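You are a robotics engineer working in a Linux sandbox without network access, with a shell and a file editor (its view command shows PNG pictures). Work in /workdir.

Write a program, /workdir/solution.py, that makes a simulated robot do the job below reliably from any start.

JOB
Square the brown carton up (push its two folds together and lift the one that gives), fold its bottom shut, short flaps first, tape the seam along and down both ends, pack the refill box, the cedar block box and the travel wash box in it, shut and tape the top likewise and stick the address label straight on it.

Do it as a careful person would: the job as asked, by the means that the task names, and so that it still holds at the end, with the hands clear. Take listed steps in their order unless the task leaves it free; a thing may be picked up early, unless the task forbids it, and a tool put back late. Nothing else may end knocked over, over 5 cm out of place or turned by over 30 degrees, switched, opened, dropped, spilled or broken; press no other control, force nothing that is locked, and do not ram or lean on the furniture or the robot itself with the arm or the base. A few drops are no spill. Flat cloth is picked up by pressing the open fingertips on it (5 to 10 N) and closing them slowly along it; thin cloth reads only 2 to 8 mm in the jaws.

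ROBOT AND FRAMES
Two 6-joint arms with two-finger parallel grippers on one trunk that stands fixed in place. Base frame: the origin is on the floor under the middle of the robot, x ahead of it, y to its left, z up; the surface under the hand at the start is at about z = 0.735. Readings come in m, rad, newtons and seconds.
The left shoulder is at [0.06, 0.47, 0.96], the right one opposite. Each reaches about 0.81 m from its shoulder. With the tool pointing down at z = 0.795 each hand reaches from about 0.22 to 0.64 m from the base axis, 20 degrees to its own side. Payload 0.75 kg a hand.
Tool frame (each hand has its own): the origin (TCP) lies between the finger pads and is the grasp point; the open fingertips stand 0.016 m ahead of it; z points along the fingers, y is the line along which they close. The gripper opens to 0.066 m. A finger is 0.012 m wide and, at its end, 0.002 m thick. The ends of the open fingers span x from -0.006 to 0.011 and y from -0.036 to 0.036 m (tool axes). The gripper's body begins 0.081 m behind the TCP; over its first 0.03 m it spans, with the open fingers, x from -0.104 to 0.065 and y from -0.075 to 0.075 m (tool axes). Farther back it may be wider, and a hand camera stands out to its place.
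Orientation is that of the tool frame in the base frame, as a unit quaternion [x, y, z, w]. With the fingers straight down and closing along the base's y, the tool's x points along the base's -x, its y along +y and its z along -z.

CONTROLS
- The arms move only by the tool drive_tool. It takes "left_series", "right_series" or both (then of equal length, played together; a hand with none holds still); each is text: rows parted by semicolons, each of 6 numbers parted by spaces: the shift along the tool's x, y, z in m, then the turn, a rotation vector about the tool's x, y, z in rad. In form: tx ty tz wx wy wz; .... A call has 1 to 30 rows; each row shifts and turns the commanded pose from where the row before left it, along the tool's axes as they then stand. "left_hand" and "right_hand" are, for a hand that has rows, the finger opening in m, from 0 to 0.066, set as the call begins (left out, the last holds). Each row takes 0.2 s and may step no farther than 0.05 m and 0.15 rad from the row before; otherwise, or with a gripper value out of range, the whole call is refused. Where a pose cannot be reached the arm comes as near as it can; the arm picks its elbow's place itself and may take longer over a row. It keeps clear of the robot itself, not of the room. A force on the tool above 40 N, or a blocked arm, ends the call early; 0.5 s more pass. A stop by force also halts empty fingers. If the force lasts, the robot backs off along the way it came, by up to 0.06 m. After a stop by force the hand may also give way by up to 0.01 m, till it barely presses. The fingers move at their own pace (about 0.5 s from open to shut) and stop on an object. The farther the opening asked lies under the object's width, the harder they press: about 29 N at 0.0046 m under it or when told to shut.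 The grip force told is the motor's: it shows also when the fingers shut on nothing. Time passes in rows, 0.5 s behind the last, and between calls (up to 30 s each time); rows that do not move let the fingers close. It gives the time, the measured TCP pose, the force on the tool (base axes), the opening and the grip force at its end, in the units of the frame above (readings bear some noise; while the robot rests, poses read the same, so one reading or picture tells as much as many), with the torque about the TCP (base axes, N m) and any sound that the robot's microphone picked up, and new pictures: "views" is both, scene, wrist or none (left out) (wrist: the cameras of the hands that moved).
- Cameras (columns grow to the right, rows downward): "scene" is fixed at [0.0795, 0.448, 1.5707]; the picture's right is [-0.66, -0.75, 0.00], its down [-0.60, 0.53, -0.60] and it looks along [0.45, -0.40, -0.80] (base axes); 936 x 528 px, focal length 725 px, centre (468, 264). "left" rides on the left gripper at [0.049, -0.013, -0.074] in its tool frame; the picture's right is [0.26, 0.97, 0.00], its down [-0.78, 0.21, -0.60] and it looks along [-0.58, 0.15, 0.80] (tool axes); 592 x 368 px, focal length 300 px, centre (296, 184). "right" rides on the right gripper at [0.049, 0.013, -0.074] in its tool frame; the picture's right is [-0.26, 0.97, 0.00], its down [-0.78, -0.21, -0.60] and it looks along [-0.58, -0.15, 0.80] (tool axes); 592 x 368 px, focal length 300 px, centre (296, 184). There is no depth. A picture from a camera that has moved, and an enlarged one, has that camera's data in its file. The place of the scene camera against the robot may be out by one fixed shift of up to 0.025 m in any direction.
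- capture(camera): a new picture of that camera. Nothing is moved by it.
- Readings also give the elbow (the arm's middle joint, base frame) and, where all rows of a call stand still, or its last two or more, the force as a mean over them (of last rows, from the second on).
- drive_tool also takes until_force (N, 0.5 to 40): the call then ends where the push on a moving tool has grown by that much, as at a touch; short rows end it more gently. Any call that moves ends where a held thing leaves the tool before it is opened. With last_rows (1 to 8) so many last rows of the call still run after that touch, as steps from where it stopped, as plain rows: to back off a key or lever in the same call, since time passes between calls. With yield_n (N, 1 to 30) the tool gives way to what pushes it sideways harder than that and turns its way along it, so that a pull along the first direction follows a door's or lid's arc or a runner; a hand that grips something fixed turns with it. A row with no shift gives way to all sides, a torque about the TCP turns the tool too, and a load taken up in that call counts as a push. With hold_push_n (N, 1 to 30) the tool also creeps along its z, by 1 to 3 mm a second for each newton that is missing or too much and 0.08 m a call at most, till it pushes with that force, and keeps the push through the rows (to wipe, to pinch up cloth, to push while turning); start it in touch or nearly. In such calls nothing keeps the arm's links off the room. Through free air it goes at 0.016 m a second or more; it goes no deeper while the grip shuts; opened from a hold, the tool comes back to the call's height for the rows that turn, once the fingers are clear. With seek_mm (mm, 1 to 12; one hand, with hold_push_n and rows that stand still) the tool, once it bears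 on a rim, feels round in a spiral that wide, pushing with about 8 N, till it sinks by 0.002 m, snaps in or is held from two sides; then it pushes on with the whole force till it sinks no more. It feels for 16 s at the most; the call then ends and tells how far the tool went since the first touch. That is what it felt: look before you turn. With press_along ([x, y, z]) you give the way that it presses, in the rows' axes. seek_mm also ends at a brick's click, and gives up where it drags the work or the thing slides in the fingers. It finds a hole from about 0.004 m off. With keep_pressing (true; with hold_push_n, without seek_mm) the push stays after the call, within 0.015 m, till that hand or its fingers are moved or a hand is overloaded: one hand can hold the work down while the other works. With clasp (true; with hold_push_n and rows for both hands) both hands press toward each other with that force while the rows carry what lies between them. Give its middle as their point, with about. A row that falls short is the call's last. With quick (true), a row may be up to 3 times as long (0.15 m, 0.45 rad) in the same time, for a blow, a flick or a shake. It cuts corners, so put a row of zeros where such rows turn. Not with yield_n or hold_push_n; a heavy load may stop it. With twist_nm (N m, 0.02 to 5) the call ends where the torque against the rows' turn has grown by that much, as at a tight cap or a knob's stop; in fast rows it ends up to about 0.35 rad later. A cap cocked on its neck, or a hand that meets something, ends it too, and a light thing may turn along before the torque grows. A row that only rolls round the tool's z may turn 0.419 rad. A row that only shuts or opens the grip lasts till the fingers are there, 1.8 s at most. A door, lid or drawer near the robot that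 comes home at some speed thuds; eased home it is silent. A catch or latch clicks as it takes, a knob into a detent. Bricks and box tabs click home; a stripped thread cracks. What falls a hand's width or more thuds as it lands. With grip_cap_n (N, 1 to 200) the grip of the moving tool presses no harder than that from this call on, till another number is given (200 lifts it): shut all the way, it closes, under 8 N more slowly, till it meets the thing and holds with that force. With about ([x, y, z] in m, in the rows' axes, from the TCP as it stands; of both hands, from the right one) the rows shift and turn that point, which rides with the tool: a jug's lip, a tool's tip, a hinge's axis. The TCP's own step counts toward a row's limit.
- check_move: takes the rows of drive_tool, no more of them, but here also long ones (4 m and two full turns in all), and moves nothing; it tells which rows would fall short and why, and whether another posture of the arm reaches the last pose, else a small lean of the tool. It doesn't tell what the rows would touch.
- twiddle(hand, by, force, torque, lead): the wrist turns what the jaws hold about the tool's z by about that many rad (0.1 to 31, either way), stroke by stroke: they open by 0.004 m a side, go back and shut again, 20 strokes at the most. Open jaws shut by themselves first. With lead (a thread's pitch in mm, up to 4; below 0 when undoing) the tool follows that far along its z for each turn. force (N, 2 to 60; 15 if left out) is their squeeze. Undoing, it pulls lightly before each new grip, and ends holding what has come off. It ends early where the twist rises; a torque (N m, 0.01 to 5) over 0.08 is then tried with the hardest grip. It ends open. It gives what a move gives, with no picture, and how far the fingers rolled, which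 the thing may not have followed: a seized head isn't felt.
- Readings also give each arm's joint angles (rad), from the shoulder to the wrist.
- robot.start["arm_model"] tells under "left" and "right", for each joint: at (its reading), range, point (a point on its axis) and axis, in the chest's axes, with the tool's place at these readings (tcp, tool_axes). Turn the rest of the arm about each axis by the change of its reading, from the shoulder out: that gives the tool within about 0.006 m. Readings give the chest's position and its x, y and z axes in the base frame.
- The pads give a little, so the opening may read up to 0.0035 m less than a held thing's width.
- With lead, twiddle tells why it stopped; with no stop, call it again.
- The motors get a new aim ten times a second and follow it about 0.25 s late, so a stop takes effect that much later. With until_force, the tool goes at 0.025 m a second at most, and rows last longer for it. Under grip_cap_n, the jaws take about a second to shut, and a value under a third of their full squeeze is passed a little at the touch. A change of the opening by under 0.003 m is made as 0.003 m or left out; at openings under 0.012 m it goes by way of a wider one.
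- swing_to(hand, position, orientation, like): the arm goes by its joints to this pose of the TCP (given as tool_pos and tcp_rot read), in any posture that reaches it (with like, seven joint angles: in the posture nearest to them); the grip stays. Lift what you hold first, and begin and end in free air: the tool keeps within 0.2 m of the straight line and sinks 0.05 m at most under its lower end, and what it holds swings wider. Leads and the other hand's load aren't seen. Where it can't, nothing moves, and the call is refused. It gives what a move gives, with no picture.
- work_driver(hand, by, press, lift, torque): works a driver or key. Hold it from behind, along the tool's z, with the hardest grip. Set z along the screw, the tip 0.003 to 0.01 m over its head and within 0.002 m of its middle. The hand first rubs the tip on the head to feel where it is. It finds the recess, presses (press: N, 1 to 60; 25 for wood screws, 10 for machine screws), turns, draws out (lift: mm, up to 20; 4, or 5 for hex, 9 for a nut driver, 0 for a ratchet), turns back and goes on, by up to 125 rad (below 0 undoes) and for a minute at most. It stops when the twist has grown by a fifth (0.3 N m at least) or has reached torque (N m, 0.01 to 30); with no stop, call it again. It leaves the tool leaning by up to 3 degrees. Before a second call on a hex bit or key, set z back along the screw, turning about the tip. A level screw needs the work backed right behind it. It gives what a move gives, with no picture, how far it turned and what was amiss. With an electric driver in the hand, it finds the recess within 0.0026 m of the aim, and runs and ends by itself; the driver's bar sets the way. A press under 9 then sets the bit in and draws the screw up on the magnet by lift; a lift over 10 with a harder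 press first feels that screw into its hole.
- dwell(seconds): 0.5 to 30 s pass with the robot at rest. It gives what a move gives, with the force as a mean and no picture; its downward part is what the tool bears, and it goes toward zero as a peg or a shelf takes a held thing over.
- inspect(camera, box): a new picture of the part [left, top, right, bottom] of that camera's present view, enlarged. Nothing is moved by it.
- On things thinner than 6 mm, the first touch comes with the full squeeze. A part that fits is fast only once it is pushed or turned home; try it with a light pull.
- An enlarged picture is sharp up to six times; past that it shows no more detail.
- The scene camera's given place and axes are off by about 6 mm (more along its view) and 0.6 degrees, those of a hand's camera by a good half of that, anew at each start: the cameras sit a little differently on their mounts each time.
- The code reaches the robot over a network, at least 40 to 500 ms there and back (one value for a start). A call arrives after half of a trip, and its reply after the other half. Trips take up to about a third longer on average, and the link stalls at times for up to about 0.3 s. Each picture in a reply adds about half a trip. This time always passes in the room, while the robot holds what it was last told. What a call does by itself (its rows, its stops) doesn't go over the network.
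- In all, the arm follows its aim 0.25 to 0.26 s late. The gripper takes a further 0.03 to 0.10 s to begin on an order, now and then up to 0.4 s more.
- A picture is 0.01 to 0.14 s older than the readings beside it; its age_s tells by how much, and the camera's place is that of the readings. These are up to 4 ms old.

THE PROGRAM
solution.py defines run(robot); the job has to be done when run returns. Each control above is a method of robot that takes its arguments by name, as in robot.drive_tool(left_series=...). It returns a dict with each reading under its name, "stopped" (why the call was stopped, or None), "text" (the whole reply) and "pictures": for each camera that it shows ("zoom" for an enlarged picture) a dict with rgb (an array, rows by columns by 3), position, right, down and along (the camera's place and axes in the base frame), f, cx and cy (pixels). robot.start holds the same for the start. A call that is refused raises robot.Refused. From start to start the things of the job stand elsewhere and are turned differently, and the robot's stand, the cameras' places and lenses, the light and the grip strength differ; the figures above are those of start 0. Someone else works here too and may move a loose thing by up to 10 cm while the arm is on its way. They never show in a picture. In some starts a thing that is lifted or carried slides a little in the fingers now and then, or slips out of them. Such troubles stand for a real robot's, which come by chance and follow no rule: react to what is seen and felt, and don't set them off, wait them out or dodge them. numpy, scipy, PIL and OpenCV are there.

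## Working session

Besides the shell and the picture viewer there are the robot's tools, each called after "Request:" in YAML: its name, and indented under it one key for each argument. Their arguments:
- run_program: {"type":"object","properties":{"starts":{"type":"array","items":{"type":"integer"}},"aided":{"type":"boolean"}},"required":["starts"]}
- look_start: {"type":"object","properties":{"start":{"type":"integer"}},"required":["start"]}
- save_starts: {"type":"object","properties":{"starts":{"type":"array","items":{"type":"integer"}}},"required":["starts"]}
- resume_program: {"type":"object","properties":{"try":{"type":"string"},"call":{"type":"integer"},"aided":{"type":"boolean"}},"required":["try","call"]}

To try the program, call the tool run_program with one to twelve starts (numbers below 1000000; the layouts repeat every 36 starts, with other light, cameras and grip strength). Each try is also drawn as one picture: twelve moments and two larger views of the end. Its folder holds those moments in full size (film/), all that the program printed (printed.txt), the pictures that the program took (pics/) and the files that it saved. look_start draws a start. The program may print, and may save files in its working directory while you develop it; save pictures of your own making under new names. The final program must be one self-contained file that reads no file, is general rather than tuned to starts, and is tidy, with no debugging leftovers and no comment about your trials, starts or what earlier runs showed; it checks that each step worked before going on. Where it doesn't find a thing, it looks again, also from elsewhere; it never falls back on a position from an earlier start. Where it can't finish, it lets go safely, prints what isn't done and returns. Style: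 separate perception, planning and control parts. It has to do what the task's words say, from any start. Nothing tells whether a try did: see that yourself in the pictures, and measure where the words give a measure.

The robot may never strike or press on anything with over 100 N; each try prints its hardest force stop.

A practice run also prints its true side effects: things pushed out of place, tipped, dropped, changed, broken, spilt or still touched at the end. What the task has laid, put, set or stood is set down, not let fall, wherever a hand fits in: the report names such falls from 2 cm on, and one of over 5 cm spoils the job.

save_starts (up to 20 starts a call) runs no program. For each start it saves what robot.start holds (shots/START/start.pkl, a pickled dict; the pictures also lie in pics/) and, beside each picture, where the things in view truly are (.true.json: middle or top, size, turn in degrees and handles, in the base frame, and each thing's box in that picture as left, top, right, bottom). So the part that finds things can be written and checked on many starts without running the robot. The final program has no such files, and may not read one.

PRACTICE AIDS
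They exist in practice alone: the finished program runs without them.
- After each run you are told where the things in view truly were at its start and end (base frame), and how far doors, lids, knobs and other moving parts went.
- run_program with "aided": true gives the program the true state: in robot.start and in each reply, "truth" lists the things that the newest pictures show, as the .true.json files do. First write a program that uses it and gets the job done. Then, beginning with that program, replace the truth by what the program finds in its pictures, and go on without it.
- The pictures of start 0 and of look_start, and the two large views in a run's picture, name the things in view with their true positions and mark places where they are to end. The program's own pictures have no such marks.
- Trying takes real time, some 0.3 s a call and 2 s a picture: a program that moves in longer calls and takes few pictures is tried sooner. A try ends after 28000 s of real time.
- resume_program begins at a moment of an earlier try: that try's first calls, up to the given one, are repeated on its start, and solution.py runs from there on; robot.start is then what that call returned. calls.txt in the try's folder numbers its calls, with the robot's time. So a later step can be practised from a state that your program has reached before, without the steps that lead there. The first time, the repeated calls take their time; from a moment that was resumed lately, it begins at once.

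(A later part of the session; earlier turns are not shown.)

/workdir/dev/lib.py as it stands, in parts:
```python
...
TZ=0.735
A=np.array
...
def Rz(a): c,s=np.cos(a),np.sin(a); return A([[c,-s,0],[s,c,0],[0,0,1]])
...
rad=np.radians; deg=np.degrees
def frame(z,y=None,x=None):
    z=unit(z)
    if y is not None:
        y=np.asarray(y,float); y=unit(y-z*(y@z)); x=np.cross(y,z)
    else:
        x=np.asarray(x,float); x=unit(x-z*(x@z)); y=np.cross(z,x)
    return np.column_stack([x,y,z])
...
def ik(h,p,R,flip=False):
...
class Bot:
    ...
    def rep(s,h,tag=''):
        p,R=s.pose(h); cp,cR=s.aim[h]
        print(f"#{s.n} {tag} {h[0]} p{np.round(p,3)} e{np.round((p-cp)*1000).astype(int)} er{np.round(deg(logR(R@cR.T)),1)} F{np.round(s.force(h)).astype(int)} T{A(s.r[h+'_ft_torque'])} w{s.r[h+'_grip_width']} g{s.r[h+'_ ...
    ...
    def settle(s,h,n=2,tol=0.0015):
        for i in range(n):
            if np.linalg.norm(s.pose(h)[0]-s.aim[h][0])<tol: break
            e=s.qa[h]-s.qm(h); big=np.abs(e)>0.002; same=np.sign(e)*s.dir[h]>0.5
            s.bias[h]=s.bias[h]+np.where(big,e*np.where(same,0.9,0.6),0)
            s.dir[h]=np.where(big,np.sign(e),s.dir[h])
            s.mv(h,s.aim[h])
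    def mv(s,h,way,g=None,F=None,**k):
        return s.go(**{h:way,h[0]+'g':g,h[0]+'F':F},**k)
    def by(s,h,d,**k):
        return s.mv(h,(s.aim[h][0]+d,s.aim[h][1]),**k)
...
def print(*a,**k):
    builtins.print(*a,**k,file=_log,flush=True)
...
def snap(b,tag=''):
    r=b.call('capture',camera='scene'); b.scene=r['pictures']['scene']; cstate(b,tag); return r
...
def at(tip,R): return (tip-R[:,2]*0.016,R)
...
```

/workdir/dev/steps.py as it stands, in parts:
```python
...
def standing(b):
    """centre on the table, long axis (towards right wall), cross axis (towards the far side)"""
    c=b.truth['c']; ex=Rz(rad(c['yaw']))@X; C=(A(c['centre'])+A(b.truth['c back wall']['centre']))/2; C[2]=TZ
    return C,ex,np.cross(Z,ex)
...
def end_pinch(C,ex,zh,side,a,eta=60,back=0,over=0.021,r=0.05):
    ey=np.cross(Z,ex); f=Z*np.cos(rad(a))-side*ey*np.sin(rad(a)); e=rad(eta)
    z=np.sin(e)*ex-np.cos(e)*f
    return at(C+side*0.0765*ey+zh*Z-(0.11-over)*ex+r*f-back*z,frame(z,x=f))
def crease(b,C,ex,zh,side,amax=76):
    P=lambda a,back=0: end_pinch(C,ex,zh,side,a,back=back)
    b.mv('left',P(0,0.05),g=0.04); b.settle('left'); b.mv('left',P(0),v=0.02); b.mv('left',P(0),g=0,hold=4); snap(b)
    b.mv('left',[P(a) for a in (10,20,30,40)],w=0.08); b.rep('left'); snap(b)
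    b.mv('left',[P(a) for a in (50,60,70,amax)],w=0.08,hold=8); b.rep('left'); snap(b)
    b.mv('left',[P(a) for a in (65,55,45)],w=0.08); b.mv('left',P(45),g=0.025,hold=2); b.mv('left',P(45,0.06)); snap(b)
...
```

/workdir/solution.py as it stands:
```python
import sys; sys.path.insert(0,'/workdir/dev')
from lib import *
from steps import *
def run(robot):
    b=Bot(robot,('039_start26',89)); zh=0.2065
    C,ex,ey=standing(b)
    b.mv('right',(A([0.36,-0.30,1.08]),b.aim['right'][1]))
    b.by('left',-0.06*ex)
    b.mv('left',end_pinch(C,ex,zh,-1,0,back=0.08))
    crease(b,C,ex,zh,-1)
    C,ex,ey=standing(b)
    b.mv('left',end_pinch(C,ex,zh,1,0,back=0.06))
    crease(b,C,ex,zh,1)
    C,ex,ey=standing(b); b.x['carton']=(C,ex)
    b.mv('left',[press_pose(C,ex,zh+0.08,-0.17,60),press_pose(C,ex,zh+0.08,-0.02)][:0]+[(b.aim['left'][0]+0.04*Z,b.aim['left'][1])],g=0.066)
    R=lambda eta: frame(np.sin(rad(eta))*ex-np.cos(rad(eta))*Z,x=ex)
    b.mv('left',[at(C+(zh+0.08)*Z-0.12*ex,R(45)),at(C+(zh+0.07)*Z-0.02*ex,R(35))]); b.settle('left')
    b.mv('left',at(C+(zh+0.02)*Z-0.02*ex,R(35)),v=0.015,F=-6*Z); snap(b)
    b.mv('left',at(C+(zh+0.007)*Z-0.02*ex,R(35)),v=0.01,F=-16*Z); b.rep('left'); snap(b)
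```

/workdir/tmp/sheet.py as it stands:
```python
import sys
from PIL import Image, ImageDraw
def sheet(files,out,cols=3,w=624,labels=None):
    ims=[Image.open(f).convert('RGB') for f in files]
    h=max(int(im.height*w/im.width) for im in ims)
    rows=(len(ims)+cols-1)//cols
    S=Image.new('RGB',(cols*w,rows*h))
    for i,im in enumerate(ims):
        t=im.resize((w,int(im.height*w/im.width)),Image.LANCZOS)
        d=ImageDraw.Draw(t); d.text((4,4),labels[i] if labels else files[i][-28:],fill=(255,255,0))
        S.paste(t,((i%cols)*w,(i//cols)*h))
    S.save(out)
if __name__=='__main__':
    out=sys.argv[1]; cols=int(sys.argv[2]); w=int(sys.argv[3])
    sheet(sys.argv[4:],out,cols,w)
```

```bash
cd /workdir && cat dev/lib.py && cat dev/steps.py && cat dev/dry.py && cat last.sh
```

```text
import numpy as np, json, pickle
from scipy.spatial.transform import Rotation as Rot
np.set_printoptions(precision=4,suppress=True,linewidth=200)
TZ=0.735
A=np.array
def unit(v):
    v=np.asarray(v,float); return v/np.linalg.norm(v)
def Rx(a): c,s=np.cos(a),np.sin(a); return A([[1,0,0],[0,c,-s],[0,s,c]])
def Ry(a): c,s=np.cos(a),np.sin(a); return A([[c,0,s],[0,1,0],[-s,0,c]])
def Rz(a): c,s=np.cos(a),np.sin(a); return A([[c,-s,0],[s,c,0],[0,0,1]])
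def rv(v): return Rot.from_rotvec(v).as_matrix()
def logR(R): return Rot.from_matrix(R).as_rotvec()
rad=np.radians; deg=np.degrees
def frame(z,y=None,x=None):
    z=unit(z)
    if y is not None:
        y=np.asarray(y,float); y=unit(y-z*(y@z)); x=np.cross(y,z)
    else:
        x=np.asarray(x,float); x=unit(x-z*(x@z)); y=np.cross(z,x)
    return np.column_stack([x,y,z])
DOWN=np.diag([-1.,1,-1])
SH={'left':A([0.06,0.47,0.96]),'right':A([0.06,-0.47,0.96])}
SG={'left':-1,'right':1}
L1,A1,L2,L3=0.3059,0.1958,0.3,0.1997
QLO=A([-3.054,-1.815,0.035,-3.054,-1.8326,-3.054]); QHI=A([3.054,1.2217,3.1067,3.054,2.199,3.054])
def fk(h,q):
    s=SG[h]; R0=Rz(s*q[0])
    e=SH[h]+R0@Ry(q[1]+A1)@A([0,0,L1]); R2=R0@Ry(q[1]+q[2]); w=e+R2[:,2]*L2
    R=R2@Rz(s*q[3])@Ry(q[4])@Rz(s*q[5])
    return w+R[:,2]*L3,R,e,w
def ik(h,p,R,flip=False):
    s=SG[h]; d=p-R[:,2]*L3-SH[h]; az=np.arctan2(d[1],d[0]); r=np.hypot(d[0],d[1]); D=np.hypot(r,d[2])
    c=(D*D-L1*L1-L2*L2)/(2*L1*L2)
    if abs(c)>1: return None
    b=np.arccos(c); a=np.arctan2(r,d[2])-np.arctan2(L2*np.sin(b),L1+L2*c)
    q1=a-A1; q2=b+A1
    M=(Rz(az)@Ry(q1+q2)).T@R
    q4=np.arccos(np.clip(M[2,2],-1,1)); q3=np.arctan2(M[1,2],M[0,2]); q5=np.arctan2(M[2,1],-M[2,0])
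    if flip:
        q4=-q4; q3=(q3+2*np.pi)%(2*np.pi)-np.pi; q5=(q5+2*np.pi)%(2*np.pi)-np.pi
    return A([s*az,q1,q2,s*q3,q4,s*q5])
def proj(p,X):
    d=np.asarray(X,float)-p['position']; z=d@p['along']
    return np.stack([p['cx']+p['f']*(d@p['right'])/z,p['cy']+p['f']*(d@p['down'])/z],-1)
def ray(p,uv):
    uv=np.asarray(uv,float)
    return p['along']+np.multiply.outer((uv[...,0]-p['cx'])/p['f'],p['right'])+np.multiply.outer((uv[...,1]-p['cy'])/p['f'],p['down'])
def onz(p,uv,z):
    d=ray(p,uv); return p['position']+d*((z-p['position'][2])/d[...,2])[...,None]
def loadpic(f):
    from PIL import Image
    p={k:(A(v) if isinstance(v,list) else v) for k,v in json.load(open(f[:-4]+'.json')).items()}
    p['rgb']=A(Image.open(f).convert('RGB')); return p
H=('left','right')
KQ=A([78,400,160,80,110,20.])
FRIC=A([4.5,12.5,8,2.8,2.2,4.5])*1e-3
def sag(h,q):
    reach=L1*np.sin(q[1]+A1)+L2*np.sin(q[1]+q[2])
    return A([0,15+52*(reach-0.45),8,0,4,0])*1e-3
def ikn(h,p,R,near):
    best=None
    for fl in (False,True):
        q=ik(h,p,R,fl)
        if q is None: raise ValueError(f'unreachable {h} {p}')
        if best is None or np.abs(q-near)[3:].sum()<np.abs(best-near)[3:].sum(): best=q
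    return best
def jac(h,q):
    p,R,_,_=fk(h,q); J=np.zeros((6,6))
    for j in range(6):
        d=q.copy(); d[j]+=1e-5; p2,R2,_,_=fk(h,d); J[:,j]=np.r_[p2-p,logR(R2@R.T)]/1e-5
    return J
class Bot:
    def __init__(s,robot,state=None):
        s.robot=robot; s.r=dict(robot.start); s.truth={}; s.n=0; s.take(robot.start)
        s.scene=(robot.start.get('pictures') or {}).get('scene')
        s.aim={}; s.cmd={}; s.dir={}; s.bias={}; s.qa={}; s.hist={}; s.load={h:np.zeros(3) for h in H}; s.pay={h:(0,np.zeros(3),np.zeros(3)) for h in H}; s.x={}
        if state:
            f,n=state; st=pickle.load(open(f'/workdir/runs/{f}/hist.pkl','rb')); s.hist={k:v for k,v in st.items() if k<=n}
            s.n=n; s.aim,s.cmd,s.dir,s.bias,s.qa,s.truth,r,s.scene,s.load=st[n][:9]; s.r=dict(r,**s.r)
            if len(st[n])>9: s.pay,s.x=st[n][9:]
            return
        for h in H:
            p,_=s.pose(h); q=s.qm(h,s.q(h)); s.cmd[h]=(fk(h,q-sag(h,q)*0.8)[0],DOWN); s.aim[h]=s.pose(h); s.qa[h]=q
            s.dir[h]=np.zeros(6); s.bias[h]=np.zeros(6)
    def save(s):
        import copy
        sc=s.scene and {k:v for k,v in s.scene.items() if k!='rgb'}
        s.hist[s.n]=copy.deepcopy((s.aim,s.cmd,s.dir,s.bias,s.qa,s.truth,{k:v for k,v in s.r.items() if k not in('pictures','text','truth','arm_model')},sc,s.load,s.pay,s.x))
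        pickle.dump(s.hist,open('hist.pkl','wb'))
    def take(s,r):
        s.r.update(r)
        for t in r.get('truth') or []: s.truth[t['name'].replace('brown carton','c')]=dict(t,at=s.n)
        return r
    def call(s,name,**k):
        s.n+=1
        r=s.take(getattr(s.robot,name)(**k)); s.save()
        for l in r['text'].split('\n'):
            if 'sound' in l or 'heard' in l or 'reach' in l: print('   !!',s.n,l)
        return r
    def pose(s,h): return A(s.r[h+'_tool_pos']),Rot.from_quat(s.r[h+'_tcp_rot']).as_matrix()
    def q(s,h): return np.delete(A(s.r[h+'_joint angles']),2)
    def qm(s,h,near=None): return ikn(h,*s.pose(h),s.q(h))
    def force(s,h): return A(s.r[h+'_wrist_force'])
    def rep(s,h,tag=''):
        p,R=s.pose(h); cp,cR=s.aim[h]
        print(f"#{s.n} {tag} {h[0]} p{np.round(p,3)} e{np.round((p-cp)*1000).astype(int)} er{np.round(deg(logR(R@cR.T)),1)} F{np.round(s.force(h)).astype(int)} T{A(s.r[h+'_ft_torque'])} w{s.r[h+'_grip_width']} g{s.r[h+'_grasp_force']:.0f} {'STOP' if s.r['stopped'] else ''}")
    def comp(s,h,q,d,F=None):
        F=s.load[h] if F is None else F
        R=fk(h,q)[1]; wt,com,pt=s.pay[h]
        W=np.r_[F+wt*Z,np.cross(R@pt,F)+np.cross(R@com,wt*Z)]
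        return fk(h,q+FRIC*d-sag(h,q)+s.bias[h]+(jac(h,q).T@W/KQ if W.any() else 0))[:2]
    def swing(s,h,p,R,flip=False):
        q=ik(h,A(p,float),R,flip); d=np.sign(q-s.q(h)); cp,cR=s.comp(h,q,d)
        r=s.call('swing_to',hand=h,position=[float(x) for x in cp],orientation=Rot.from_matrix(cR).as_quat().tolist(),like=[float(x) for x in np.insert(q,2,0)])
        s.cmd[h]=(cp,cR); s.aim[h]=(A(p,float),R); s.qa[h]=q; s.dir[h]=d; s.save(); return r
    def go(s,left=None,right=None,v=0.03,w=0.12,lg=None,rg=None,views='none',hold=0,lF=None,rF=None,**k):
        """left/right: lists of (p,R) waypoints, equal length"""
        way={h:([x] if isinstance(x,tuple) else x) for h,x in (('left',left),('right',right)) if x is not None}
        cur={h:s.aim[h] for h in way}; seq={h:[] for h in way}
        for i in range(len(next(iter(way.values())))):
            n=1
            for h in way:
                p,R=way[h][i]; n=max(n,np.linalg.norm(p-cur[h][0])/v,np.linalg.norm(logR(cur[h][1].T@R))/w)
            n=int(np.ceil(n-1e-6))
            for h in way:
                p,R=way[h][i]; p0,R0=cur[h]; om=logR(R0.T@R)
                seq[h]+=[(p0+(p-p0)*j/n,R0@rv(om*j/n)) for j in range(1,n+1)]
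                cur[h]=(A(p,float),R)
        plan={}
        for h in way:
            seq[h]+=[seq[h][-1]]*hold
            q0,d=s.qa[h],s.dir[h]; plan[h]=[]
            F0=s.load[h]; F1={'left':lF,'right':rF}[h]; F1=F0 if F1 is None else A(F1,float); s.load[h]=F1
            for i,(p,R) in enumerate(seq[h]):
                q=ikn(h,p,R,q0)
                if (q<QLO).any() or (q>QHI).any(): raise ValueError(f'limit {h} {p} {q}')
                d=np.clip(d+np.clip((q-q0)/0.002,-1,1),-1,1); q0=q
                plan[h].append(((p,R),q,d,s.comp(h,q,d,F0+(F1-F0)*(i+1)/len(seq[h]))))
        N=len(next(iter(seq.values())))
        for a in range(0,N,30):
            kw=dict(k); old={}
            for h in way:
                p0,R0=s.cmd[h]; rows=[]; old[h]=[(s.aim[h],s.qa[h],s.dir[h],s.cmd[h])]+plan[h][a:a+30]
                for _,_,_,(p,R) in plan[h][a:a+30]:
                    if np.linalg.norm(p-p0)>0.049 or np.linalg.norm(logR(R0.T@R))>0.149: print('LONG ROW',np.linalg.norm(p-p0),np.linalg.norm(logR(R0.T@R)))
                    rows.append(' '.join('%.6f'%x for x in np.r_[R0.T@(p-p0),logR(R0.T@R)])); p0,R0=p,R
                kw[h+'_series']='; '.join(rows); s.aim[h],s.qa[h],s.dir[h],s.cmd[h]=old[h][-1]
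            if lg is not None: kw['left_hand']=lg
            if rg is not None: kw['right_hand']=rg
            r=s.call('drive_tool',views=views if a+30>=N else 'none',**kw)
            if r['stopped']:
                import re
                if 'as was asked' not in r['stopped']: print('STOP',r['stopped'])
                m=re.search(r'row (\d+)',r['stopped']); i=int(m.group(1)) if m else len(old[h])-1
                for h in way:
                    (pa,Ra),(pb,Rb)=old[h][i-1][3],old[h][i][3]; pm=s.pose(h)[0]; L=np.linalg.norm(pb-pa)
                    s.cmd[h]=(pa+(pb-pa)*((pm-pa)@(pb-pa))/L**2 if L>1e-5 else pb,Rb)
                    if 'now the measured' in r['text']: s.cmd[h]=s.pose(h)
                    s.aim[h]=(pm,old[h][i][0][1]); s.qa[h]=ikn(h,*s.aim[h],s.q(h)); s.dir[h]=np.zeros(6); s.load[h]=np.zeros(3)
                s.save()
                break
        return r
    def settle(s,h,n=2,tol=0.0015):
        for i in range(n):
            if np.linalg.norm(s.pose(h)[0]-s.aim[h][0])<tol: break
            e=s.qa[h]-s.qm(h); big=np.abs(e)>0.002; same=np.sign(e)*s.dir[h]>0.5
            s.bias[h]=s.bias[h]+np.where(big,e*np.where(same,0.9,0.6),0)
            s.dir[h]=np.where(big,np.sign(e),s.dir[h])
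            s.mv(h,s.aim[h])
    def mv(s,h,way,g=None,F=None,**k):
        return s.go(**{h:way,h[0]+'g':g,h[0]+'F':F},**k)
    def by(s,h,d,**k):
        return s.mv(h,(s.aim[h][0]+d,s.aim[h][1]),**k)
    def zoom(s,X,radius,cam='scene'):
        p=s.scene
        c=proj(p,X); m=radius*p['f']/((A(X)-p['position'])@p['along'])
        b=[max(0,c[0]-m*1.3),max(0,c[1]-m*.75),min(935,c[0]+m*1.3),min(527,c[1]+m*.75)]
        return s.call('inspect',camera=cam,box=[int(x) for x in b])
import builtins
_log=open('log.txt','w') if 'runs' in __import__('os').getcwd() else None
def print(*a,**k):
    builtins.print(*a,**k,file=_log,flush=True)
def cstate(b,tag=''):
    now=b.n; o=[]
    for n,t in b.truth.items():
        if t['at']!=now: continue
        if n=='c': o.append(f"C{t['centre']} y{t['yaw']} t{t['tilt']}")
        elif n.startswith('c ') and 'now' in t and abs(t['now'])>0.3: o.append(''.join(w[0] for w in n.split()[1:])+f"={t['now']:.1f}")
    print(f'  #{b.n}',tag,' '.join(sorted(o)))
def snap(b,tag=''):
    r=b.call('capture',camera='scene'); b.scene=r['pictures']['scene']; cstate(b,tag); return r
Z=A([0,0,1.]); X=A([1.,0,0]); Y=A([0,1.,0])
if _log is None: print=builtins.print

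def tool(inw,th): return frame(inw*np.sin(rad(th))-Z*np.cos(rad(th)),x=-inw*np.cos(rad(th))-Z*np.sin(rad(th)))
def at(tip,R): return (tip-R[:,2]*0.016,R)
def gstate(b,tag='',h='right'):
    g=b.truth['red tape gun']
    if g['at']!=b.n: print('  gun not seen'); return
    p,R=b.pose(h)
    print(f"  #{b.n} {tag} gun c{g['centre']} y{g['yaw']} t{g['tilt']} | tool: c{np.round(R.T@(A(g['centre'])-p),3)} h{np.round(R.T@(A(g['handles'][0])-p),3)}")

ROLLER=A([0.1415,-0.051,0]); BLADE=A([0.130,-0.0265,0])
def gun_in_tool(b,h='right'):
    g=b.truth['red tape gun']; p,R=b.pose(h); c=R.T@(A(g['centre'])-p); hd=R.T@(A(g['handles'][0])-p)
    gy=A([0,-1.,0]); gx=c-hd; gx[1]=0; gx=unit(gx)
    Rg=np.column_stack([gx,gy,np.cross(gx,gy)]); c[1]=-0.017
    b.x['gun']=(c,Rg); b.pay[h]=(5.0,c+Rg@A([0.01,0,0]),c+Rg@ROLLER); b.save()
    print('  gun in tool',c,'theta',deg(np.arctan2(gx[2],gx[0])))
def gpose(b,roller,u,gam):
    c,Rg=b.x['gun']; g=rad(gam); gx=-Z*np.cos(g)+u*np.sin(g); gy=-u*np.cos(g)-Z*np.sin(g)
    R=np.column_stack([gx,gy,np.cross(gx,gy)])@Rg.T
    return (roller-R@(c+Rg@ROLLER),R)
def rollerpos(b,h='right'):
    c,Rg=b.x['gun']; p,R=b.pose(h); return p+R@(c+Rg@ROLLER)
def pickgun(b):
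    g=b.truth['red tape gun']; c=A(g['centre']); ex=Rz(rad(g['yaw']))@X; ey=np.cross(Z,ex); th=35
    z=-Z*np.cos(rad(th))+ex*np.sin(rad(th)); R=frame(z,x=ex); p=c-0.058*ex-0.017*ey+0.008*z
    b.swing('right',p+0.09*Z,R); b.settle('right'); b.mv('right',(p,R),g=0.055,v=0.02); b.settle('right')
    b.mv('right',(p,R),g=0.0,hold=5); b.x['pick']=(p,R)
    b.pay['right']=(5.0,R.T@(c+0.01*ex-p),np.zeros(3))
    b.mv('right',(p+0.2*Z,R),v=0.02,hold=5,views='scene'); b.rep('right'); gstate(b); gun_in_tool(b)
def look(b,h,X,radius):
    cam={'left':(A([0.049,-0.013,-0.074]),A([0.26,0.97,0]),A([-0.78,0.21,-0.60]),A([-0.58,0.15,0.80])),'right':(A([0.049,0.013,-0.074]),A([-0.26,0.97,0]),A([-0.78,-0.21,-0.60]),A([-0.58,-0.15,0.80]))}[h]
    p,R=b.pose(h); P=dict(position=p+R@cam[0],right=R@cam[1],down=R@cam[2],along=R@cam[3],f=300,cx=296,cy=184)
    c=proj(P,X); m=radius*300/((A(X)-P['position'])@P['along'])
    return b.call('inspect',camera=h,box=[int(x) for x in (max(0,c[0]-m*1.25),max(0,c[1]-m*.78),min(591,c[0]+m*1.25),min(367,c[1]+m*.78))])
def chis(inw,th,xdir):
    """closed fingers as chisel pointing down and towards inw; tool x near xdir"""
    s=np.cross(Z,inw); return frame(inw*np.sin(rad(th))-Z*np.cos(rad(th)),x=s*np.sign(s@xdir))
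def tip(b,h):
    p,R=b.pose(h); return p+0.016*R[:,2]
from lib import *
def square(b,amax=142):
    c=b.truth['c']; C=A(c['centre']); C[2]=TZ; ex=Rz(rad(c['yaw']))@X
    Rr=chis(-ex,25,-X); o=ex*np.cos(rad(25))-Z*np.sin(rad(25))
    L=lambda x,z,th=25: at(C+x*ex+z*Z,chis(ex,th,-X)); R=lambda x,z: at(C+x*ex+z*Z-0.033*o,Rr)
    b.swing('left',*L(-0.128,0.06)); b.swing('right',*R(0.274,0.06))
    b.go(L(-0.128,0.015),R(0.274,0.015),lg=0,rg=0.066); b.settle('left'); b.settle('right')
    b.go(L(-0.128,-0.002),R(0.274,-0.001),v=0.005)
    rt=lambda: tip(b,'right')+0.033*o
    zl=tip(b,'left')[2]-TZ; zr=rt()[2]-TZ; print('touch',zl,zr,b.force('left')[2],b.force('right')[2])
    b.go(L(-0.126,zl+0.0025),R(0.272,zr+0.008),v=0.005); b.settle('left',tol=0.0007); b.settle('right',tol=0.0007)
    b.go(L(-0.112,zl+0.0025),R(0.260,zr+0.008),v=0.005)
    b.go(b.aim['left'],b.aim['right'],lF=10*ex,rF=-10*ex,hold=3)
    gap=lambda: (rt()-tip(b,'left'))@ex
    print('z',tip(b,'left')[2]-TZ-zl,rt()[2]-TZ-zr,gap())
    b.go(b.aim['left'],R(0.257,zr+0.048),v=0.005)
    for F in (14,18,22,25):
        d=unit(ex+0.11*Z)
        b.go(b.aim['left'],b.aim['right'],lF=F*d,rF=-F*d,hold=6); snap(b,f"F{F} {b.force('left')@ex:.0f} {b.force('right')@ex:.0f} gap {gap():.4f}")
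        if b.truth['c left wall']['now']>8: break
    else: return False
    rtip=lambda a,hx: (hx+0.15*np.cos(rad(a)),zr+0.003+0.15*np.sin(rad(a)))
    def step(al,F,P=0):
        ls,rs=[],[]
        for a in al:
            hx=0.26-0.15*max(np.cos(rad(a)),0)
            ls.append(L(hx-0.222,zl+0.0025,max(25,a-48))); rs.append(R(*rtip(a,hx)))
        d=unit((0.22+0.15*np.cos(rad(a)))*ex+0.15*np.sin(rad(a))*Z)
        b.go(ls,rs,lF=F*d,rF=-F*d-P*Z,v=0.012); b.rep('left',a); b.rep('right'); snap(b)
    step([20,25,30],11); step(range(35,61,5),9); step(range(65,86,5),6); step([90,96],5,7)
    b.mv('left',[L(-0.01,0.02,48),L(-0.09,0.1,40),L(-0.2,0.25,25)],F=0*Z); snap(b)
    for al,F in ((range(100,121,5),-3*ex-8*Z),(list(range(125,amax,5))+[amax],-1*ex-5*Z)):
        b.mv('right',[R(*rtip(a,0.26)) for a in al],F=F,v=0.01); b.rep('right',al[-1]); snap(b)
    b.mv('right',[R(*(A(rtip(a,0.26))+[0.0,0.005])) for a in range(amax,84,-5)],F=0*Z,v=0.01)
    b.by('right',0.08*Z+0.05*ex); snap(b)
    return True

def pinch_pose(Hh,ex,pitch,eta=28,depth=0.022,back=0):
    a0=np.cross(Z,ex); a=a0*np.cos(rad(pitch))-Z*np.sin(rad(pitch)); e=rad(eta)
    z=np.cos(e)*a+np.sin(e)*ex; R=frame(z,x=-np.cos(e)*ex+np.sin(e)*a)
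    return (Hh-a*(0.075-depth)-z*back,R)
def standing(b):
    """centre on the table, long axis (towards right wall), cross axis (towards the far side)"""
    c=b.truth['c']; ex=Rz(rad(c['yaw']))@X; C=(A(c['centre'])+A(b.truth['c back wall']['centre']))/2; C[2]=TZ
    return C,ex,np.cross(Z,ex)
def arc(hinge,inw,r,a,off=0.003):
    a=rad(a); return hinge+r*(Z*np.cos(a)+inw*np.sin(a))+off*(Z*np.sin(a)-inw*np.cos(a))
def flap_pinch(hinge,inw,a,xdir,eta=0,depth=0.022,back=0):
    """pinch on a flap folded inward by a; the tool leans by eta towards xdir (its +x side)"""
    f=Z*np.cos(rad(a))+inw*np.sin(rad(a)); s=np.cross(Z,inw); s=s*np.sign(s@xdir)
    z=-f*np.cos(rad(eta))-s*np.sin(rad(eta))
    return (hinge+f*(0.075-depth)-z*back,frame(z,x=s))
def lean(inw,th,side,eta):
    """closing axis in the plane of inw and Z, leaning outward by th and towards side (tool +x) by eta"""
    R=chis(inw,th,side); return R@Ry(-rad(eta))
def short_flaps(b,C,ex,zh,amax=122,xs=None):
    ey=np.cross(Z,ex); inw={'left':ex,'right':-ex}; w=0.04
    def P(h,r,a,off,th):
        o=inw[h]*np.cos(rad(th))+Z*np.sin(rad(th))
        return at(arc(C-inw[h]*0.1115+zh*Z,inw[h],r,a,off)+w/2*o,lean(inw[h],th,-ey,ETA[h]))
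    ETA={'left':0,'right':np.interp(ex[0],[0.5,0.8],[0,10])}
    for h in H: b.swing(h,*P(h,0.10,0,0.015,0))
    b.go(P('left',0.10,0,0.015,0),P('right',0.10,0,0.015,0),lg=w,rg=w)
    b.go(P('left',0.052,0,0.015,0),P('right',0.052,0,0.015,0))
    for h in H: b.settle(h)
    r=lambda a: np.interp(a,[0,70,110],[0.052,0.052,0.043]); th=lambda a: np.interp(a,[10,100],[0,48])
    for al in ((0,10,20),(30,40,50),(60,70,80,90),(100,110),(amax,)):
        F=np.interp(al[-1],[0,60],[2,5]); n=lambda h: F*(inw[h]*np.cos(rad(al[-1]))-Z*np.sin(rad(al[-1])))
        b.go(*[[P(h,r(a),a,0.002,th(a)) for a in al] for h in H],v=0.01,lF=n('left'),rF=n('right'))
        b.rep('left',al[-1]); b.rep('right'); snap(b)
        if b.truth['c left wall']['now']<70: return False
    b.go(*[[P(h,0.045,a,0.008,48) for a in (100,80,60)]+[P(h,0.09,0,0.02,30)] for h in H],v=0.015,lF=0*Z,rF=0*Z); snap(b)
    return True
def squeeze(b,C,ex,zh,depth=0.035,w=0.016):
    ey=np.cross(Z,ex); inw={'left':ex,'right':-ex}; ETA={'left':0,'right':8}
    def P(h,x,z): return at(C-inw[h]*(0.1115-x)+(zh+z)*Z+0.012*ey,lean(inw[h],0,-ey,ETA[h]))
    b.go(*[P(h,0.0,0.085) for h in H],lg=0.066,rg=0.066)
    b.go(*[P(h,0.007,0.045) for h in H])
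    for h in H: b.settle(h)
    b.go(*[P(h,0.007,-depth) for h in H],v=0.012); snap(b)
    b.go(*[b.aim[h] for h in H],lg=w,rg=w,hold=4); b.rep('left',w); b.rep('right'); b.call('dwell',seconds=1); snap(b)
    b.go(*[b.aim[h] for h in H],lg=0.066,rg=0.066,hold=2)
    b.go(*[P(h,0.007,0.085) for h in H],v=0.02); snap(b)
def end_pinch(C,ex,zh,side,a,eta=60,back=0,over=0.021,r=0.05):
    ey=np.cross(Z,ex); f=Z*np.cos(rad(a))-side*ey*np.sin(rad(a)); e=rad(eta)
    z=np.sin(e)*ex-np.cos(e)*f
    return at(C+side*0.0765*ey+zh*Z-(0.11-over)*ex+r*f-back*z,frame(z,x=f))
def crease(b,C,ex,zh,side,amax=76):
    P=lambda a,back=0: end_pinch(C,ex,zh,side,a,back=back)
    b.mv('left',P(0,0.05),g=0.04); b.settle('left'); b.mv('left',P(0),v=0.02); b.mv('left',P(0),g=0,hold=4); snap(b)
    b.mv('left',[P(a) for a in (10,20,30,40)],w=0.08); b.rep('left'); snap(b)
    b.mv('left',[P(a) for a in (50,60,70,amax)],w=0.08,hold=8); b.rep('left'); snap(b)
    b.mv('left',[P(a) for a in (65,55,45)],w=0.08); b.mv('left',P(45),g=0.025,hold=2); b.mv('left',P(45,0.06)); snap(b)
def press_pose(C,ex,z,s,eta=30):
    return at(C+z*Z+s*ex,lean(-np.cross(Z,ex),0,-ex,eta))
"""dry run of solution.py: python3 dev/dry.py START | RUN CALL"""
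import sys,os,pickle,runpy; sys.path.insert(0,'/workdir/dev')
from lib import *
import lib
class Dry:
    class Refused(Exception): pass
    def __init__(s,a):
        if len(a)==1:
            s.start=pickle.load(open(f'/workdir/shots/{a[0]}/start.pkl','rb'))
            s.truth=[dict(v,name=k) for k,v in pickle.load(open('/workdir/tmp/truth0.pkl','rb'))[int(a[0])].items()]
            s.cmd={h:(A(s.start[h+'_tool_pos']),DOWN) for h in H}
        else:
            st=pickle.load(open(f'/workdir/runs/{a[0]}/hist.pkl','rb'))[int(a[1])]
            s.start=dict(st[6],pictures={'scene':st[7]},text=''); s.truth=[dict(v) for v in st[5].values()]; s.cmd=dict(st[1])
        s.start['truth']=s.truth; s.r=dict(s.start); s.t=0
    def out(s):
        for h in H:
            p,R=s.cmd[h]; q0=np.delete(A(s.r[h+'_joint angles']),2)
            try: q=ikn(h,p,R,q0)
            except ValueError: q=q0
            s.r[h+'_tool_pos']=list(p); s.r[h+'_tcp_rot']=list(Rot.from_matrix(R).as_quat()); s.r[h+'_joint angles']=list(np.insert(q,2,0))
        s.r.update(stopped=None,text='',truth=s.truth); return dict(s.r)
    def drive_tool(s,**k):
        for h in H:
            if h+'_series' in k:
                p,R=s.cmd[h]
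                for row in k[h+'_series'].split(';'):
                    v=A(row.split(),float); p=p+R@v[:3]; R=R@rv(v[3:])
                    assert np.linalg.norm(v[:3])<=0.05 and np.linalg.norm(v[3:])<=0.15,('long row',h,v)
                s.cmd[h]=(p,R)
        return s.out()
    def swing_to(s,hand,position,orientation,like):
        s.cmd[hand]=(A(position),Rot.from_quat(orientation).as_matrix()); s.r[hand+'_joint angles']=like; return s.out()
    def capture(s,**k): return s.out()
    inspect=dwell=capture
os.chdir('/workdir/tmp')
lib.print=lambda *a,**k: None
lib.Bot.settle=lambda *a,**k: None
if os.environ.get('G'):
    def git(b,h='right'):
        t=rad(47.6); gx=A([np.cos(t),0,np.sin(t)]); gy=A([0,-1.,0]); Rg=np.column_stack([gx,gy,np.cross(gx,gy)]); c=A([0.0436,-0.017,0.0351])
        b.x['gun']=(c,Rg); b.pay[h]=(5.0,c+Rg@A([0.01,0,0]),c+Rg@ROLLER)
    lib.gun_in_tool=git
runpy.run_path('/workdir/solution.py')['run'](Dry(sys.argv[1:])); sys.stdout.write('dry ok\n')
#!/bin/bash
# prints log of the newest run, builds tmp/s1.png from its scene pictures
d=$(ls -d runs/* | tail -1); echo $d; cut -c1-${W:-190} $d/log.txt
f=$(ls $d/pics/*_${CAM:-scene}.png | grep -v 000_)
[ -n "$f" ] && python3 tmp/sheet.py tmp/s1.png ${1:-3} ${2:-624} $f
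```

```bash
cd /workdir && ls runs | tail -5 && ls runs/039_start26 runs/039_start26/pics runs/039_start26/film && ls start0/pics && python3 - <<'E'
import pickle
st=pickle.load(open('runs/039_start26/hist.pkl','rb'))[89]
for k,v in st[5].items(): print(k,v)
print(st[6])
E
```

```text
035_start26
036_start26
037_start26
038_start26
039_start26
runs/039_start26:
calls.txt
film
film.png
hist.pkl
log.txt
pics
printed.txt
solution.py

runs/039_start26/film:
00_95s.png
01_101s.png
02_108s.png
03_112s.png
04_121s.png
05_130s.png
06_132s.png
07_136s.png
08_138s.png
09_140s.png
10_144s.png
11_144s.png

runs/039_start26/pics:
108_scene.json
108_scene.png
111_scene.json
111_scene.png
114_scene.json
114_scene.png
122_scene.json
122_scene.png
126_scene.json
126_scene.png
128_scene.json
128_scene.png
130_scene.json
130_scene.png
132_scene.json
132_scene.png
134_scene.json
134_scene.png
136_scene.json
136_scene.png
138_scene.json
138_scene.png
140_scene.json
140_scene.png
000_left.json
000_left.png
000_right.json
000_right.png
000_scene.json
000_scene.png
c {'name': 'brown carton', 'centre': [0.313, -0.102, 0.876], 'size': [0.22, 0.131, 0.004], 'yaw': -36.0, 'tilt': 90, 'foot_top_z': [0.811, 0.942], 'at': 89}
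refill box {'name': 'refill box', 'centre': [0.344, 0.383, 0.755], 'size': [0.105, 0.046, 0.04], 'yaw': -164.0, 'tilt': 0, 'foot_top_z': [0.735, 0.775], 'at': 89}
c inside {'name': 'brown carton inside', 'top': [0.358, -0.04, 0.936], 'size': [0.208, 0.138], 'yaw': -36.0, 'at': 89}
cedar block box {'name': 'cedar block box', 'centre': [0.652, 0.31, 0.75], 'size': [0.08, 0.05, 0.03], 'yaw': 152.0, 'tilt': 0, 'foot_top_z': [0.735, 0.765], 'at': 89}
travel wash box {'name': 'travel wash box', 'centre': [0.649, 0.154, 0.752], 'size': [0.09, 0.044, 0.035], 'yaw': -96.0, 'tilt': 0, 'foot_top_z': [0.735, 0.77], 'at': 89}
address label {'name': 'address label', 'centre': [0.565, -0.275, 0.81], 'size': [0.076, 0.114, 0.0], 'yaw': -90.0, 'tilt': 0, 'foot_top_z': [0.809, 0.811], 'at': 89}
c back bottom flap {'name': 'brown carton back bottom flap', 'centre': [0.407, 0.021, 0.98], 'handles': [[0.436, 0.0, 1.01]], 'moves': 'turns', 'axis': [0.81, -0.59, 0.0], 'pivot': [0.406, 0.02, 0.942], 'now': -1.5, 'shut_open': [90.0, 0.0], 'at': 89}
c back wall {'name': 'brown carton back wall', 'centre': [0.406, 0.02, 0.876], 'moves': 'turns', 'axis': [0.0, 0.0, 1.0], 'pivot': [0.494, -0.046, 0.876], 'now': 91.8, 'shut_open': [90.0, 0.0], 'at': 89}
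c front bottom flap {'name': 'brown carton front bottom flap', 'centre': [0.312, -0.103, 0.98], 'handles': [[0.283, -0.083, 1.01]], 'moves': 'turns', 'axis': [-0.81, 0.59, 0.0], 'pivot': [0.313, -0.102, 0.942], 'now': -1.5, 'shut_open': [90.0, 0.0], 'at': 89}
c left bottom flap {'name': 'brown carton left bottom flap', 'centre': [0.299, 0.001, 0.937], 'handles': [[0.338, 0.002, 0.936]], 'moves': 'turns', 'axis': [0.61, 0.79, 0.0], 'pivot': [0.269, 0.025, 0.938], 'now': 92.1, 'shut_open': [90.0, 0.0], 'at': 89}
c back top flap {'name': 'brown carton back top flap', 'centre': [0.406, 0.02, 0.773], 'handles': [[0.406, 0.02, 0.743]], 'moves': 'turns', 'axis': [-0.81, 0.59, 0.0], 'pivot': [0.406, 0.02, 0.811], 'now': 0.3, 'shut_open': [90.0, 0.0], 'at': 89}
c left wall {'name': 'brown carton left wall', 'centre': [0.269, 0.025, 0.876], 'moves': 'turns', 'axis': [0.0, 0.0, 1.0], 'pivot': [0.316, 0.083, 0.876], 'now': 88.2, 'shut_open': [90.0, 0.0], 'at': 89}
red tape gun {'name': 'red tape gun', 'centre': [0.383, -0.316, 0.764], 'size': [0.307, 0.125, 0.058], 'yaw': -70.0, 'tilt': 0, 'foot_top_z': [0.735, 0.793], 'handles': [[0.335, -0.234, 0.764]], 'at': 59}
c left top flap {'name': 'brown carton left top flap', 'centre': [0.269, 0.025, 0.777], 'handles': [[0.269, 0.025, 0.747]], 'moves': 'turns', 'axis': [-0.61, -0.79, 0.0], 'pivot': [0.269, 0.025, 0.815], 'now': 0.0, 'shut_open': [90.0, 0.0], 'at': 89}
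c front top flap {'name': 'brown carton front top flap', 'centre': [0.314, -0.1, 0.773], 'handles': [[0.314, -0.1, 0.743]], 'moves': 'turns', 'axis': [0.8, -0.6, 0.0], 'pivot': [0.313, -0.101, 0.811], 'now': 0.8, 'shut_open': [90.0, 0.0], 'at': 76}
label feeder {'name': 'label feeder', 'centre': [0.591, -0.275, 0.772], 'size': [0.12, 0.118, 0.075], 'yaw': -90.0, 'tilt': 0, 'foot_top_z': [0.735, 0.81], 'at': 67}
c right bottom flap {'name': 'brown carton right bottom flap', 'centre': [0.42, -0.083, 0.938], 'handles': [[0.382, -0.084, 0.937]], 'moves': 'turns', 'axis': [-0.61, -0.79, 0.0], 'pivot': [0.45, -0.107, 0.938], 'now': 91.0, 'shut_open': [90.0, 0.0], 'at': 89}
c right top flap {'name': 'brown carton right top flap', 'centre': [0.45, -0.107, 0.777], 'handles': [[0.45, -0.107, 0.747]], 'moves': 'turns', 'axis': [0.61, 0.79, 0.0], 'pivot': [0.45, -0.107, 0.815], 'now': -0.0, 'shut_open': [90.0, 0.0], 'at': 89}
c right wall {'name': 'brown carton right wall', 'centre': [0.45, -0.107, 0.876], 'moves': 'turns', 'axis': [0.0, 0.0, 1.0], 'pivot': [0.403, -0.165, 0.876], 'now': 88.2, 'shut_open': [90.0, 0.0], 'at': 89}
{'stopped': None, 'time': 111.4, 'left_tool_pos': [0.2833, 0.0321, 1.0433], 'left_tcp_rot': [-0.448, 0.894, -0.012, 0.0], 'left_wrist_force': [-2.8, 6.8, -3.0], 'left_ft_torque': [-0.05, -0.01, 0.06], 'left_grip_width': 0.066, 'left_grasp_force': 0.1, 'left_joint angles': [1.1, 0.473, 0.0, 0.953, 0.002, 1.691, 2.028], 'left_elbow': [0.146, 0.301, 1.2001], 'right_tool_pos': [0.4587, -0.0964, 1.0511], 'right_tcp_rot': [-0.446, 0.891, 0.033, 0.076], 'right_wrist_force': [-7.5, -6.8, -4.4], 'right_ft_torque': [0.06, -0.02, 0.09], 'right_grip_width': 0.0658, 'right_grasp_force': 0.0, 'right_joint angles': [0.745, 0.63, 0.0, 0.67, 0.023, 1.679, -0.18], 'right_elbow':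 [0.2248, -0.3179, 1.1671], 'chest position': [-0.0001, -0.0, 0.9601], 'chest axes': [[1.0, 0.0, 0.0], [0.0, 1.0, 0.0], [0.0, 0.0, 1.0]], "left joints allow a turn about the tool's z of": [5.061, -0.873], "right joints allow a turn about the tool's z of": [3.142, -2.793], 'taken': '', 'left_mean force': [1.25, -1.11, -2.39], 'right_mean force': [-3.22, -1.62, -1.53], 'stopped in row 4 (left hand)': 'the held thing left the tool; the commanded pose is now the measured one'}
```

View /workdir/start0/pics/000_scene.png

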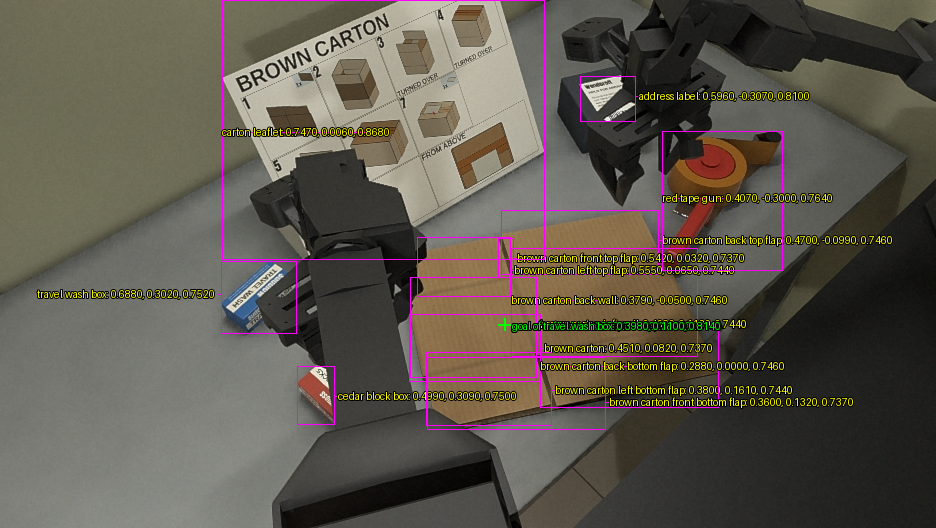

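View /workdir/runs/039_start26/film/03_112s.png

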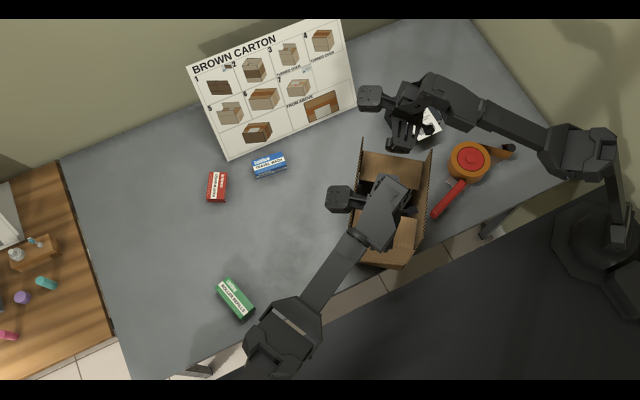

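```bash
cd /workdir && cat > tmp/t1.py <<'E'
import sys; sys.path.insert(0,'/workdir/dev')
from lib import *
from steps import *
C=A([0.36,-0.04,TZ]); ex=Rz(rad(-36))@X; zh=0.2065
for eta in (50,60,70):
  for side in (-1,1):
    for fl in (False,True):
        print(eta,side,fl,' '.join(str(np.round(deg(ik('left',*end_pinch(C,ex,zh,side,a,eta),fl))).astype(int)) for a in (0,25,50,76)))
for eta in (20,35,50):
    R=frame(np.sin(rad(eta))*ex-np.cos(rad(eta))*Z,x=ex)
    for fl in (False,True): print(eta,fl,np.round(deg(ik('left',*at(C+(zh+0.007)*Z-0.02*ex,R),fl))))
E
python3 tmp/t1.py
```

```text
50 -1 False [  83   17   93  -53   45 -103] [ 75   8 108 -57  19 -81] [ 66   8 121 171  14  65] [ 60  16 128 160  47  91]
50 -1 True [ 83  17  93 127 -45  77] [ 75   8 108 123 -19  99] [  66    8  121   -9  -14 -115] [ 60  16 128 -20 -47 -89]
50 1 False [  65    0  116  -52   28 -112] [  76    9  107  -64   51 -114] [  83   21  100  -74   69 -121] [  86   34   96  -84   84 -130]
50 1 True [ 65   0 116 128 -28  68] [ 76   9 107 116 -51  66] [ 83  21 100 106 -69  59] [ 86  34  96  96 -84  50]
60 -1 False [ 86  16 100 -73  44 -83] [ 79  10 113 -95  26 -42] [  72    9  123 -154   26   34] [  67   17  129 -178   49   77]
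60 -1 True [ 86  16 100 107 -44  97] [ 79  10 113  85 -26 138] [  72    9  123   26  -26 -146] [  67   17  129    2  -49 -103]
60 1 False [ 67   0 123 -87  26 -77] [ 76   8 116 -83  47 -97] [  82   18  110  -86   63 -110] [  86   29  106  -93   77 -123]
60 1 True [ 67   0 123  93 -26 103] [ 76   8 116  97 -47  83] [ 82  18 110  94 -63  70] [ 86  29 106  87 -77  57]
70 -1 False [ 87  18 105 -92  47 -63] [  82   13  115 -111   38  -24] [  77   13  123 -139   40   24] [  74   19  128 -158   55   65]
70 -1 True [ 87  18 105  88 -47 117] [ 82  13 115  69 -38 156] [  77   13  123   41  -40 -156] [  74   19  128   22  -55 -115]
70 1 False [  68    2  128 -116   34  -47] [  76    8  123 -103   47  -77] [  81   17  118 -101   61  -98] [  84   26  115 -105   72 -115]
70 1 True [ 68   2 128  64 -34 133] [ 76   8 123  77 -47 103] [ 81  17 118  79 -61  82] [ 84  26 115  75 -72  65]
20 False [  64.   32.   64.  -10.   66. -150.]
20 True [ 64.  32.  64. 170. -66.  30.]
35 False [  67.   24.   83.  -24.   45. -136.]
35 True [ 67.  24.  83. 156. -45.  44.]
50 False [  69.   20.   96.  -55.   31. -106.]
50 True [ 69.  20.  96. 125. -31.  74.]
```

```bash
cd /workdir && sed -i 's/def end_pinch(C,ex,zh,side,a,eta=60/def end_pinch(C,ex,zh,side,a,eta=70/' dev/steps.py && cat > solution.py <<'E'
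import sys; sys.path.insert(0,'/workdir/dev')
from lib import *
from steps import *
def run(robot):
    b=Bot(robot,('039_start26',89)); zh=0.2065
    C,ex,ey=standing(b)
    b.mv('right',(A([0.36,-0.30,1.08]),b.aim['right'][1]))
    b.by('left',-0.06*ex+0.03*Z)
    p,R=end_pinch(C,ex,zh,-1,0,back=0.07)
    b.mv('left',[(p+0.06*Z,R),(p,R)])
    crease(b,C,ex,zh,-1)
    C,ex,ey=standing(b)
    b.mv('left',end_pinch(C,ex,zh,1,0,back=0.06))
    crease(b,C,ex,zh,1)
    C,ex,ey=standing(b); b.x['carton']=(C,ex)
    b.by('left',0.05*Z,g=0.066)
    R=lambda eta: frame(np.sin(rad(eta))*ex-np.cos(rad(eta))*Z,x=ex)
    b.mv('left',[at(C+(zh+0.09)*Z-0.12*ex,R(45)),at(C+(zh+0.07)*Z-0.02*ex,R(35))]); b.settle('left')
    b.mv('left',at(C+(zh+0.02)*Z-0.02*ex,R(35)),v=0.015,F=-6*Z); snap(b)
    b.mv('left',at(C+(zh+0.007)*Z-0.02*ex,R(35)),v=0.01,F=-16*Z); b.rep('left'); snap(b)
E
python3 dev/dry.py 039_start26 89
```

```text
dry ok
```

Request:
resume_program:
  try: "039_start26"
  call: 89
  aided: true

```text
start 26: the program crashed; ended at 119 s after 5 calls; force stops 0; side effects: none; picture: runs/040_start26/film.png
truly, at the start (base frame, m): brown carton middle [0.435, 0.12, 0.737], turned -90.0 degrees; refill box middle [0.344, 0.383, 0.755], turned -164.0 degrees; brown carton inside top [0.375, 0.12, 0.813], turned -90.0 degrees; cedar block box middle [0.652, 0.31, 0.75], turned 152.0 degrees; travel wash box middle [0.649, 0.154, 0.752], turned -96.0 degrees; address label middle [0.565, -0.275, 0.81], turned -90.0 degrees; brown carton back bottom flap middle [0.331, -0.03, 0.746], turned to 0.0 degrees (shut 90.0, open 0.0); brown carton back wall middle [0.435, -0.03, 0.746], turned to 178.0 degrees (shut 90.0, open 0.0); brown carton front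 bottom flap middle [0.331, 0.12, 0.737], turned to 0.0 degrees (shut 90.0, open 0.0); brown carton left bottom flap middle [0.335, 0.155, 0.743], turned to 0.0 degrees (shut 90.0, open 0.0); brown carton back top flap middle [0.539, -0.03, 0.746], turned to 0.0 degrees (shut 90.0, open 0.0); brown carton left wall middle [0.435, 0.155, 0.743], turned to 2.0 degrees (shut 90.0, open 0.0); red tape gun middle [0.383, -0.316, 0.764], turned -70.0 degrees; brown carton left top flap middle [0.535, 0.155, 0.743], turned to 0.0 degrees (shut 90.0, open 0.0); brown carton front top flap middle [0.539, 0.12, 0.737], turned to 0.0 degrees (shut 90.0, open 0.0); label feeder middle [0.591, -0.275, 0.772], turned -90.0 degrees
truly, at the end (base frame, m): brown carton middle [0.313, -0.102, 0.876], turned -36.0 degrees; refill box middle [0.344, 0.383, 0.755], turned -164.0 degrees; brown carton inside top [0.358, -0.04, 0.936], turned -36.0 degrees; cedar block box middle [0.652, 0.31, 0.75], turned 152.0 degrees; travel wash box middle [0.649, 0.154, 0.752], turned -96.0 degrees; address label middle [0.565, -0.275, 0.81], turned -90.0 degrees; brown carton left bottom flap middle [0.299, 0.001, 0.937], turned to 92.1 degrees (shut 90.0, open 0.0); brown carton front bottom flap middle [0.312, -0.103, 0.98], turned to -1.5 degrees (shut 90.0, open 0.0); brown carton left wall middle [0.269, 0.025, 0.876], turned to 88.2 degrees (shut 90.0, open 0.0); brown carton back bottom flap middle [0.407, 0.021, 0.98], turned to -1.5 degrees (shut 90.0, open 0.0); brown carton right bottom flap middle [0.42, -0.083, 0.938], turned to 91.0 degrees (shut 90.0, open 0.0); brown carton back wall middle [0.406, 0.02, 0.876], turned to 91.8 degrees (shut 90.0, open 0.0); brown carton left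 top flap middle [0.269, 0.025, 0.777], turned to 0.0 degrees (shut 90.0, open 0.0); brown carton right wall middle [0.45, -0.107, 0.876], turned to 88.2 degrees (shut 90.0, open 0.0); red tape gun middle [0.383, -0.316, 0.764], turned -70.0 degrees; brown carton front top flap middle [0.313, -0.101, 0.773], turned to 1.0 degrees (shut 90.0, open 0.0)
truly, parts that move: brown carton back bottom flap turns from 90 (shut) to 0 (open) degrees: 0 at the start, -1.5 to 0 on the way, -1.5 at the end; brown carton back wall turns from 90 (shut) to 0 (open) degrees: 178 at the start, 91 to 178 on the way, 91.8 at the end; brown carton front bottom flap turns from 90 (shut) to 0 (open) degrees: 0 at the start, -1.5 to 0 on the way, -1.5 at the end; brown carton left bottom flap turns from 90 (shut) to 0 (open) degrees: 0 at the start, 0 to 161.1 on the way, 92.1 at the end; brown carton back top flap turns from 90 (shut) to 0 (open) degrees: 0 at the start, 0 to 0.7 on the way, 0.3 at the end; brown carton left wall turns from 90 (shut) to 0 (open) degrees: 2 at the start, 2 to 89 on the way, 88.2 at the end; brown carton left top flap turns from 90 (shut) to 0 (open) degrees: 0 at the start, 0 to 0 on the way, 0 at the end; brown carton front top flap turns from 90 (shut) to 0 (open) degrees: 0 at the start, 0 to 1.1 on the way, 1 at the end
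Traceback (most recent call last):
  File "solution.py", line 11, in run
    crease(b,C,ex,zh,-1)
    ~~~~~~^^^^^^^^^^^^^^
  File "/workdir/dev/steps.py", line 90, in crease
    b.mv('left',P(0,0.05),g=0.04); b.settle('left'); b.mv('left',P(0),v=0.02); b.mv('left',P(0),g=0,hold=4); snap(b)
                                   ~~~~~~~~^^^^^^^^
  File "/workdir/dev/lib.py", line 169, in settle
    s.mv(h,s.aim[h])
    ~~~~^^^^^^^^^^^^
  File "/workdir/dev/lib.py", line 171, in mv
    return s.go(**{h:way,h[0]+'g':g,h[0]+'F':F},**k)
           ~~~~^^^^^^^^^^^^^^^^^^^^^^^^^^^^^^^^^^^^^
  File "/workdir/dev/lib.py", line 150, in go
    r=s.call('drive_tool',views=views if a+30>=N else 'none',**kw)
  File "/workdir/dev/lib.py", line 96, in call
    r=s.take(getattr(s.robot,name)(**k)); s.save()
             ~~~~~~~~~~~~~~~~~~~~~^^^^^
Refused: row 1 steps farther than a row can; nothing moved
```

```bash
cd /workdir && ./last.sh
```

```text
runs/040_start26
   !! 92 left hand out of reach, approached as far as the arm can: row 9 (row 9: joint 6 at its end (1 is at the shoulder); short by 0.005 m and 0.105 rad)
LONG ROW 0.21712849823811634 2.792786747706554
```

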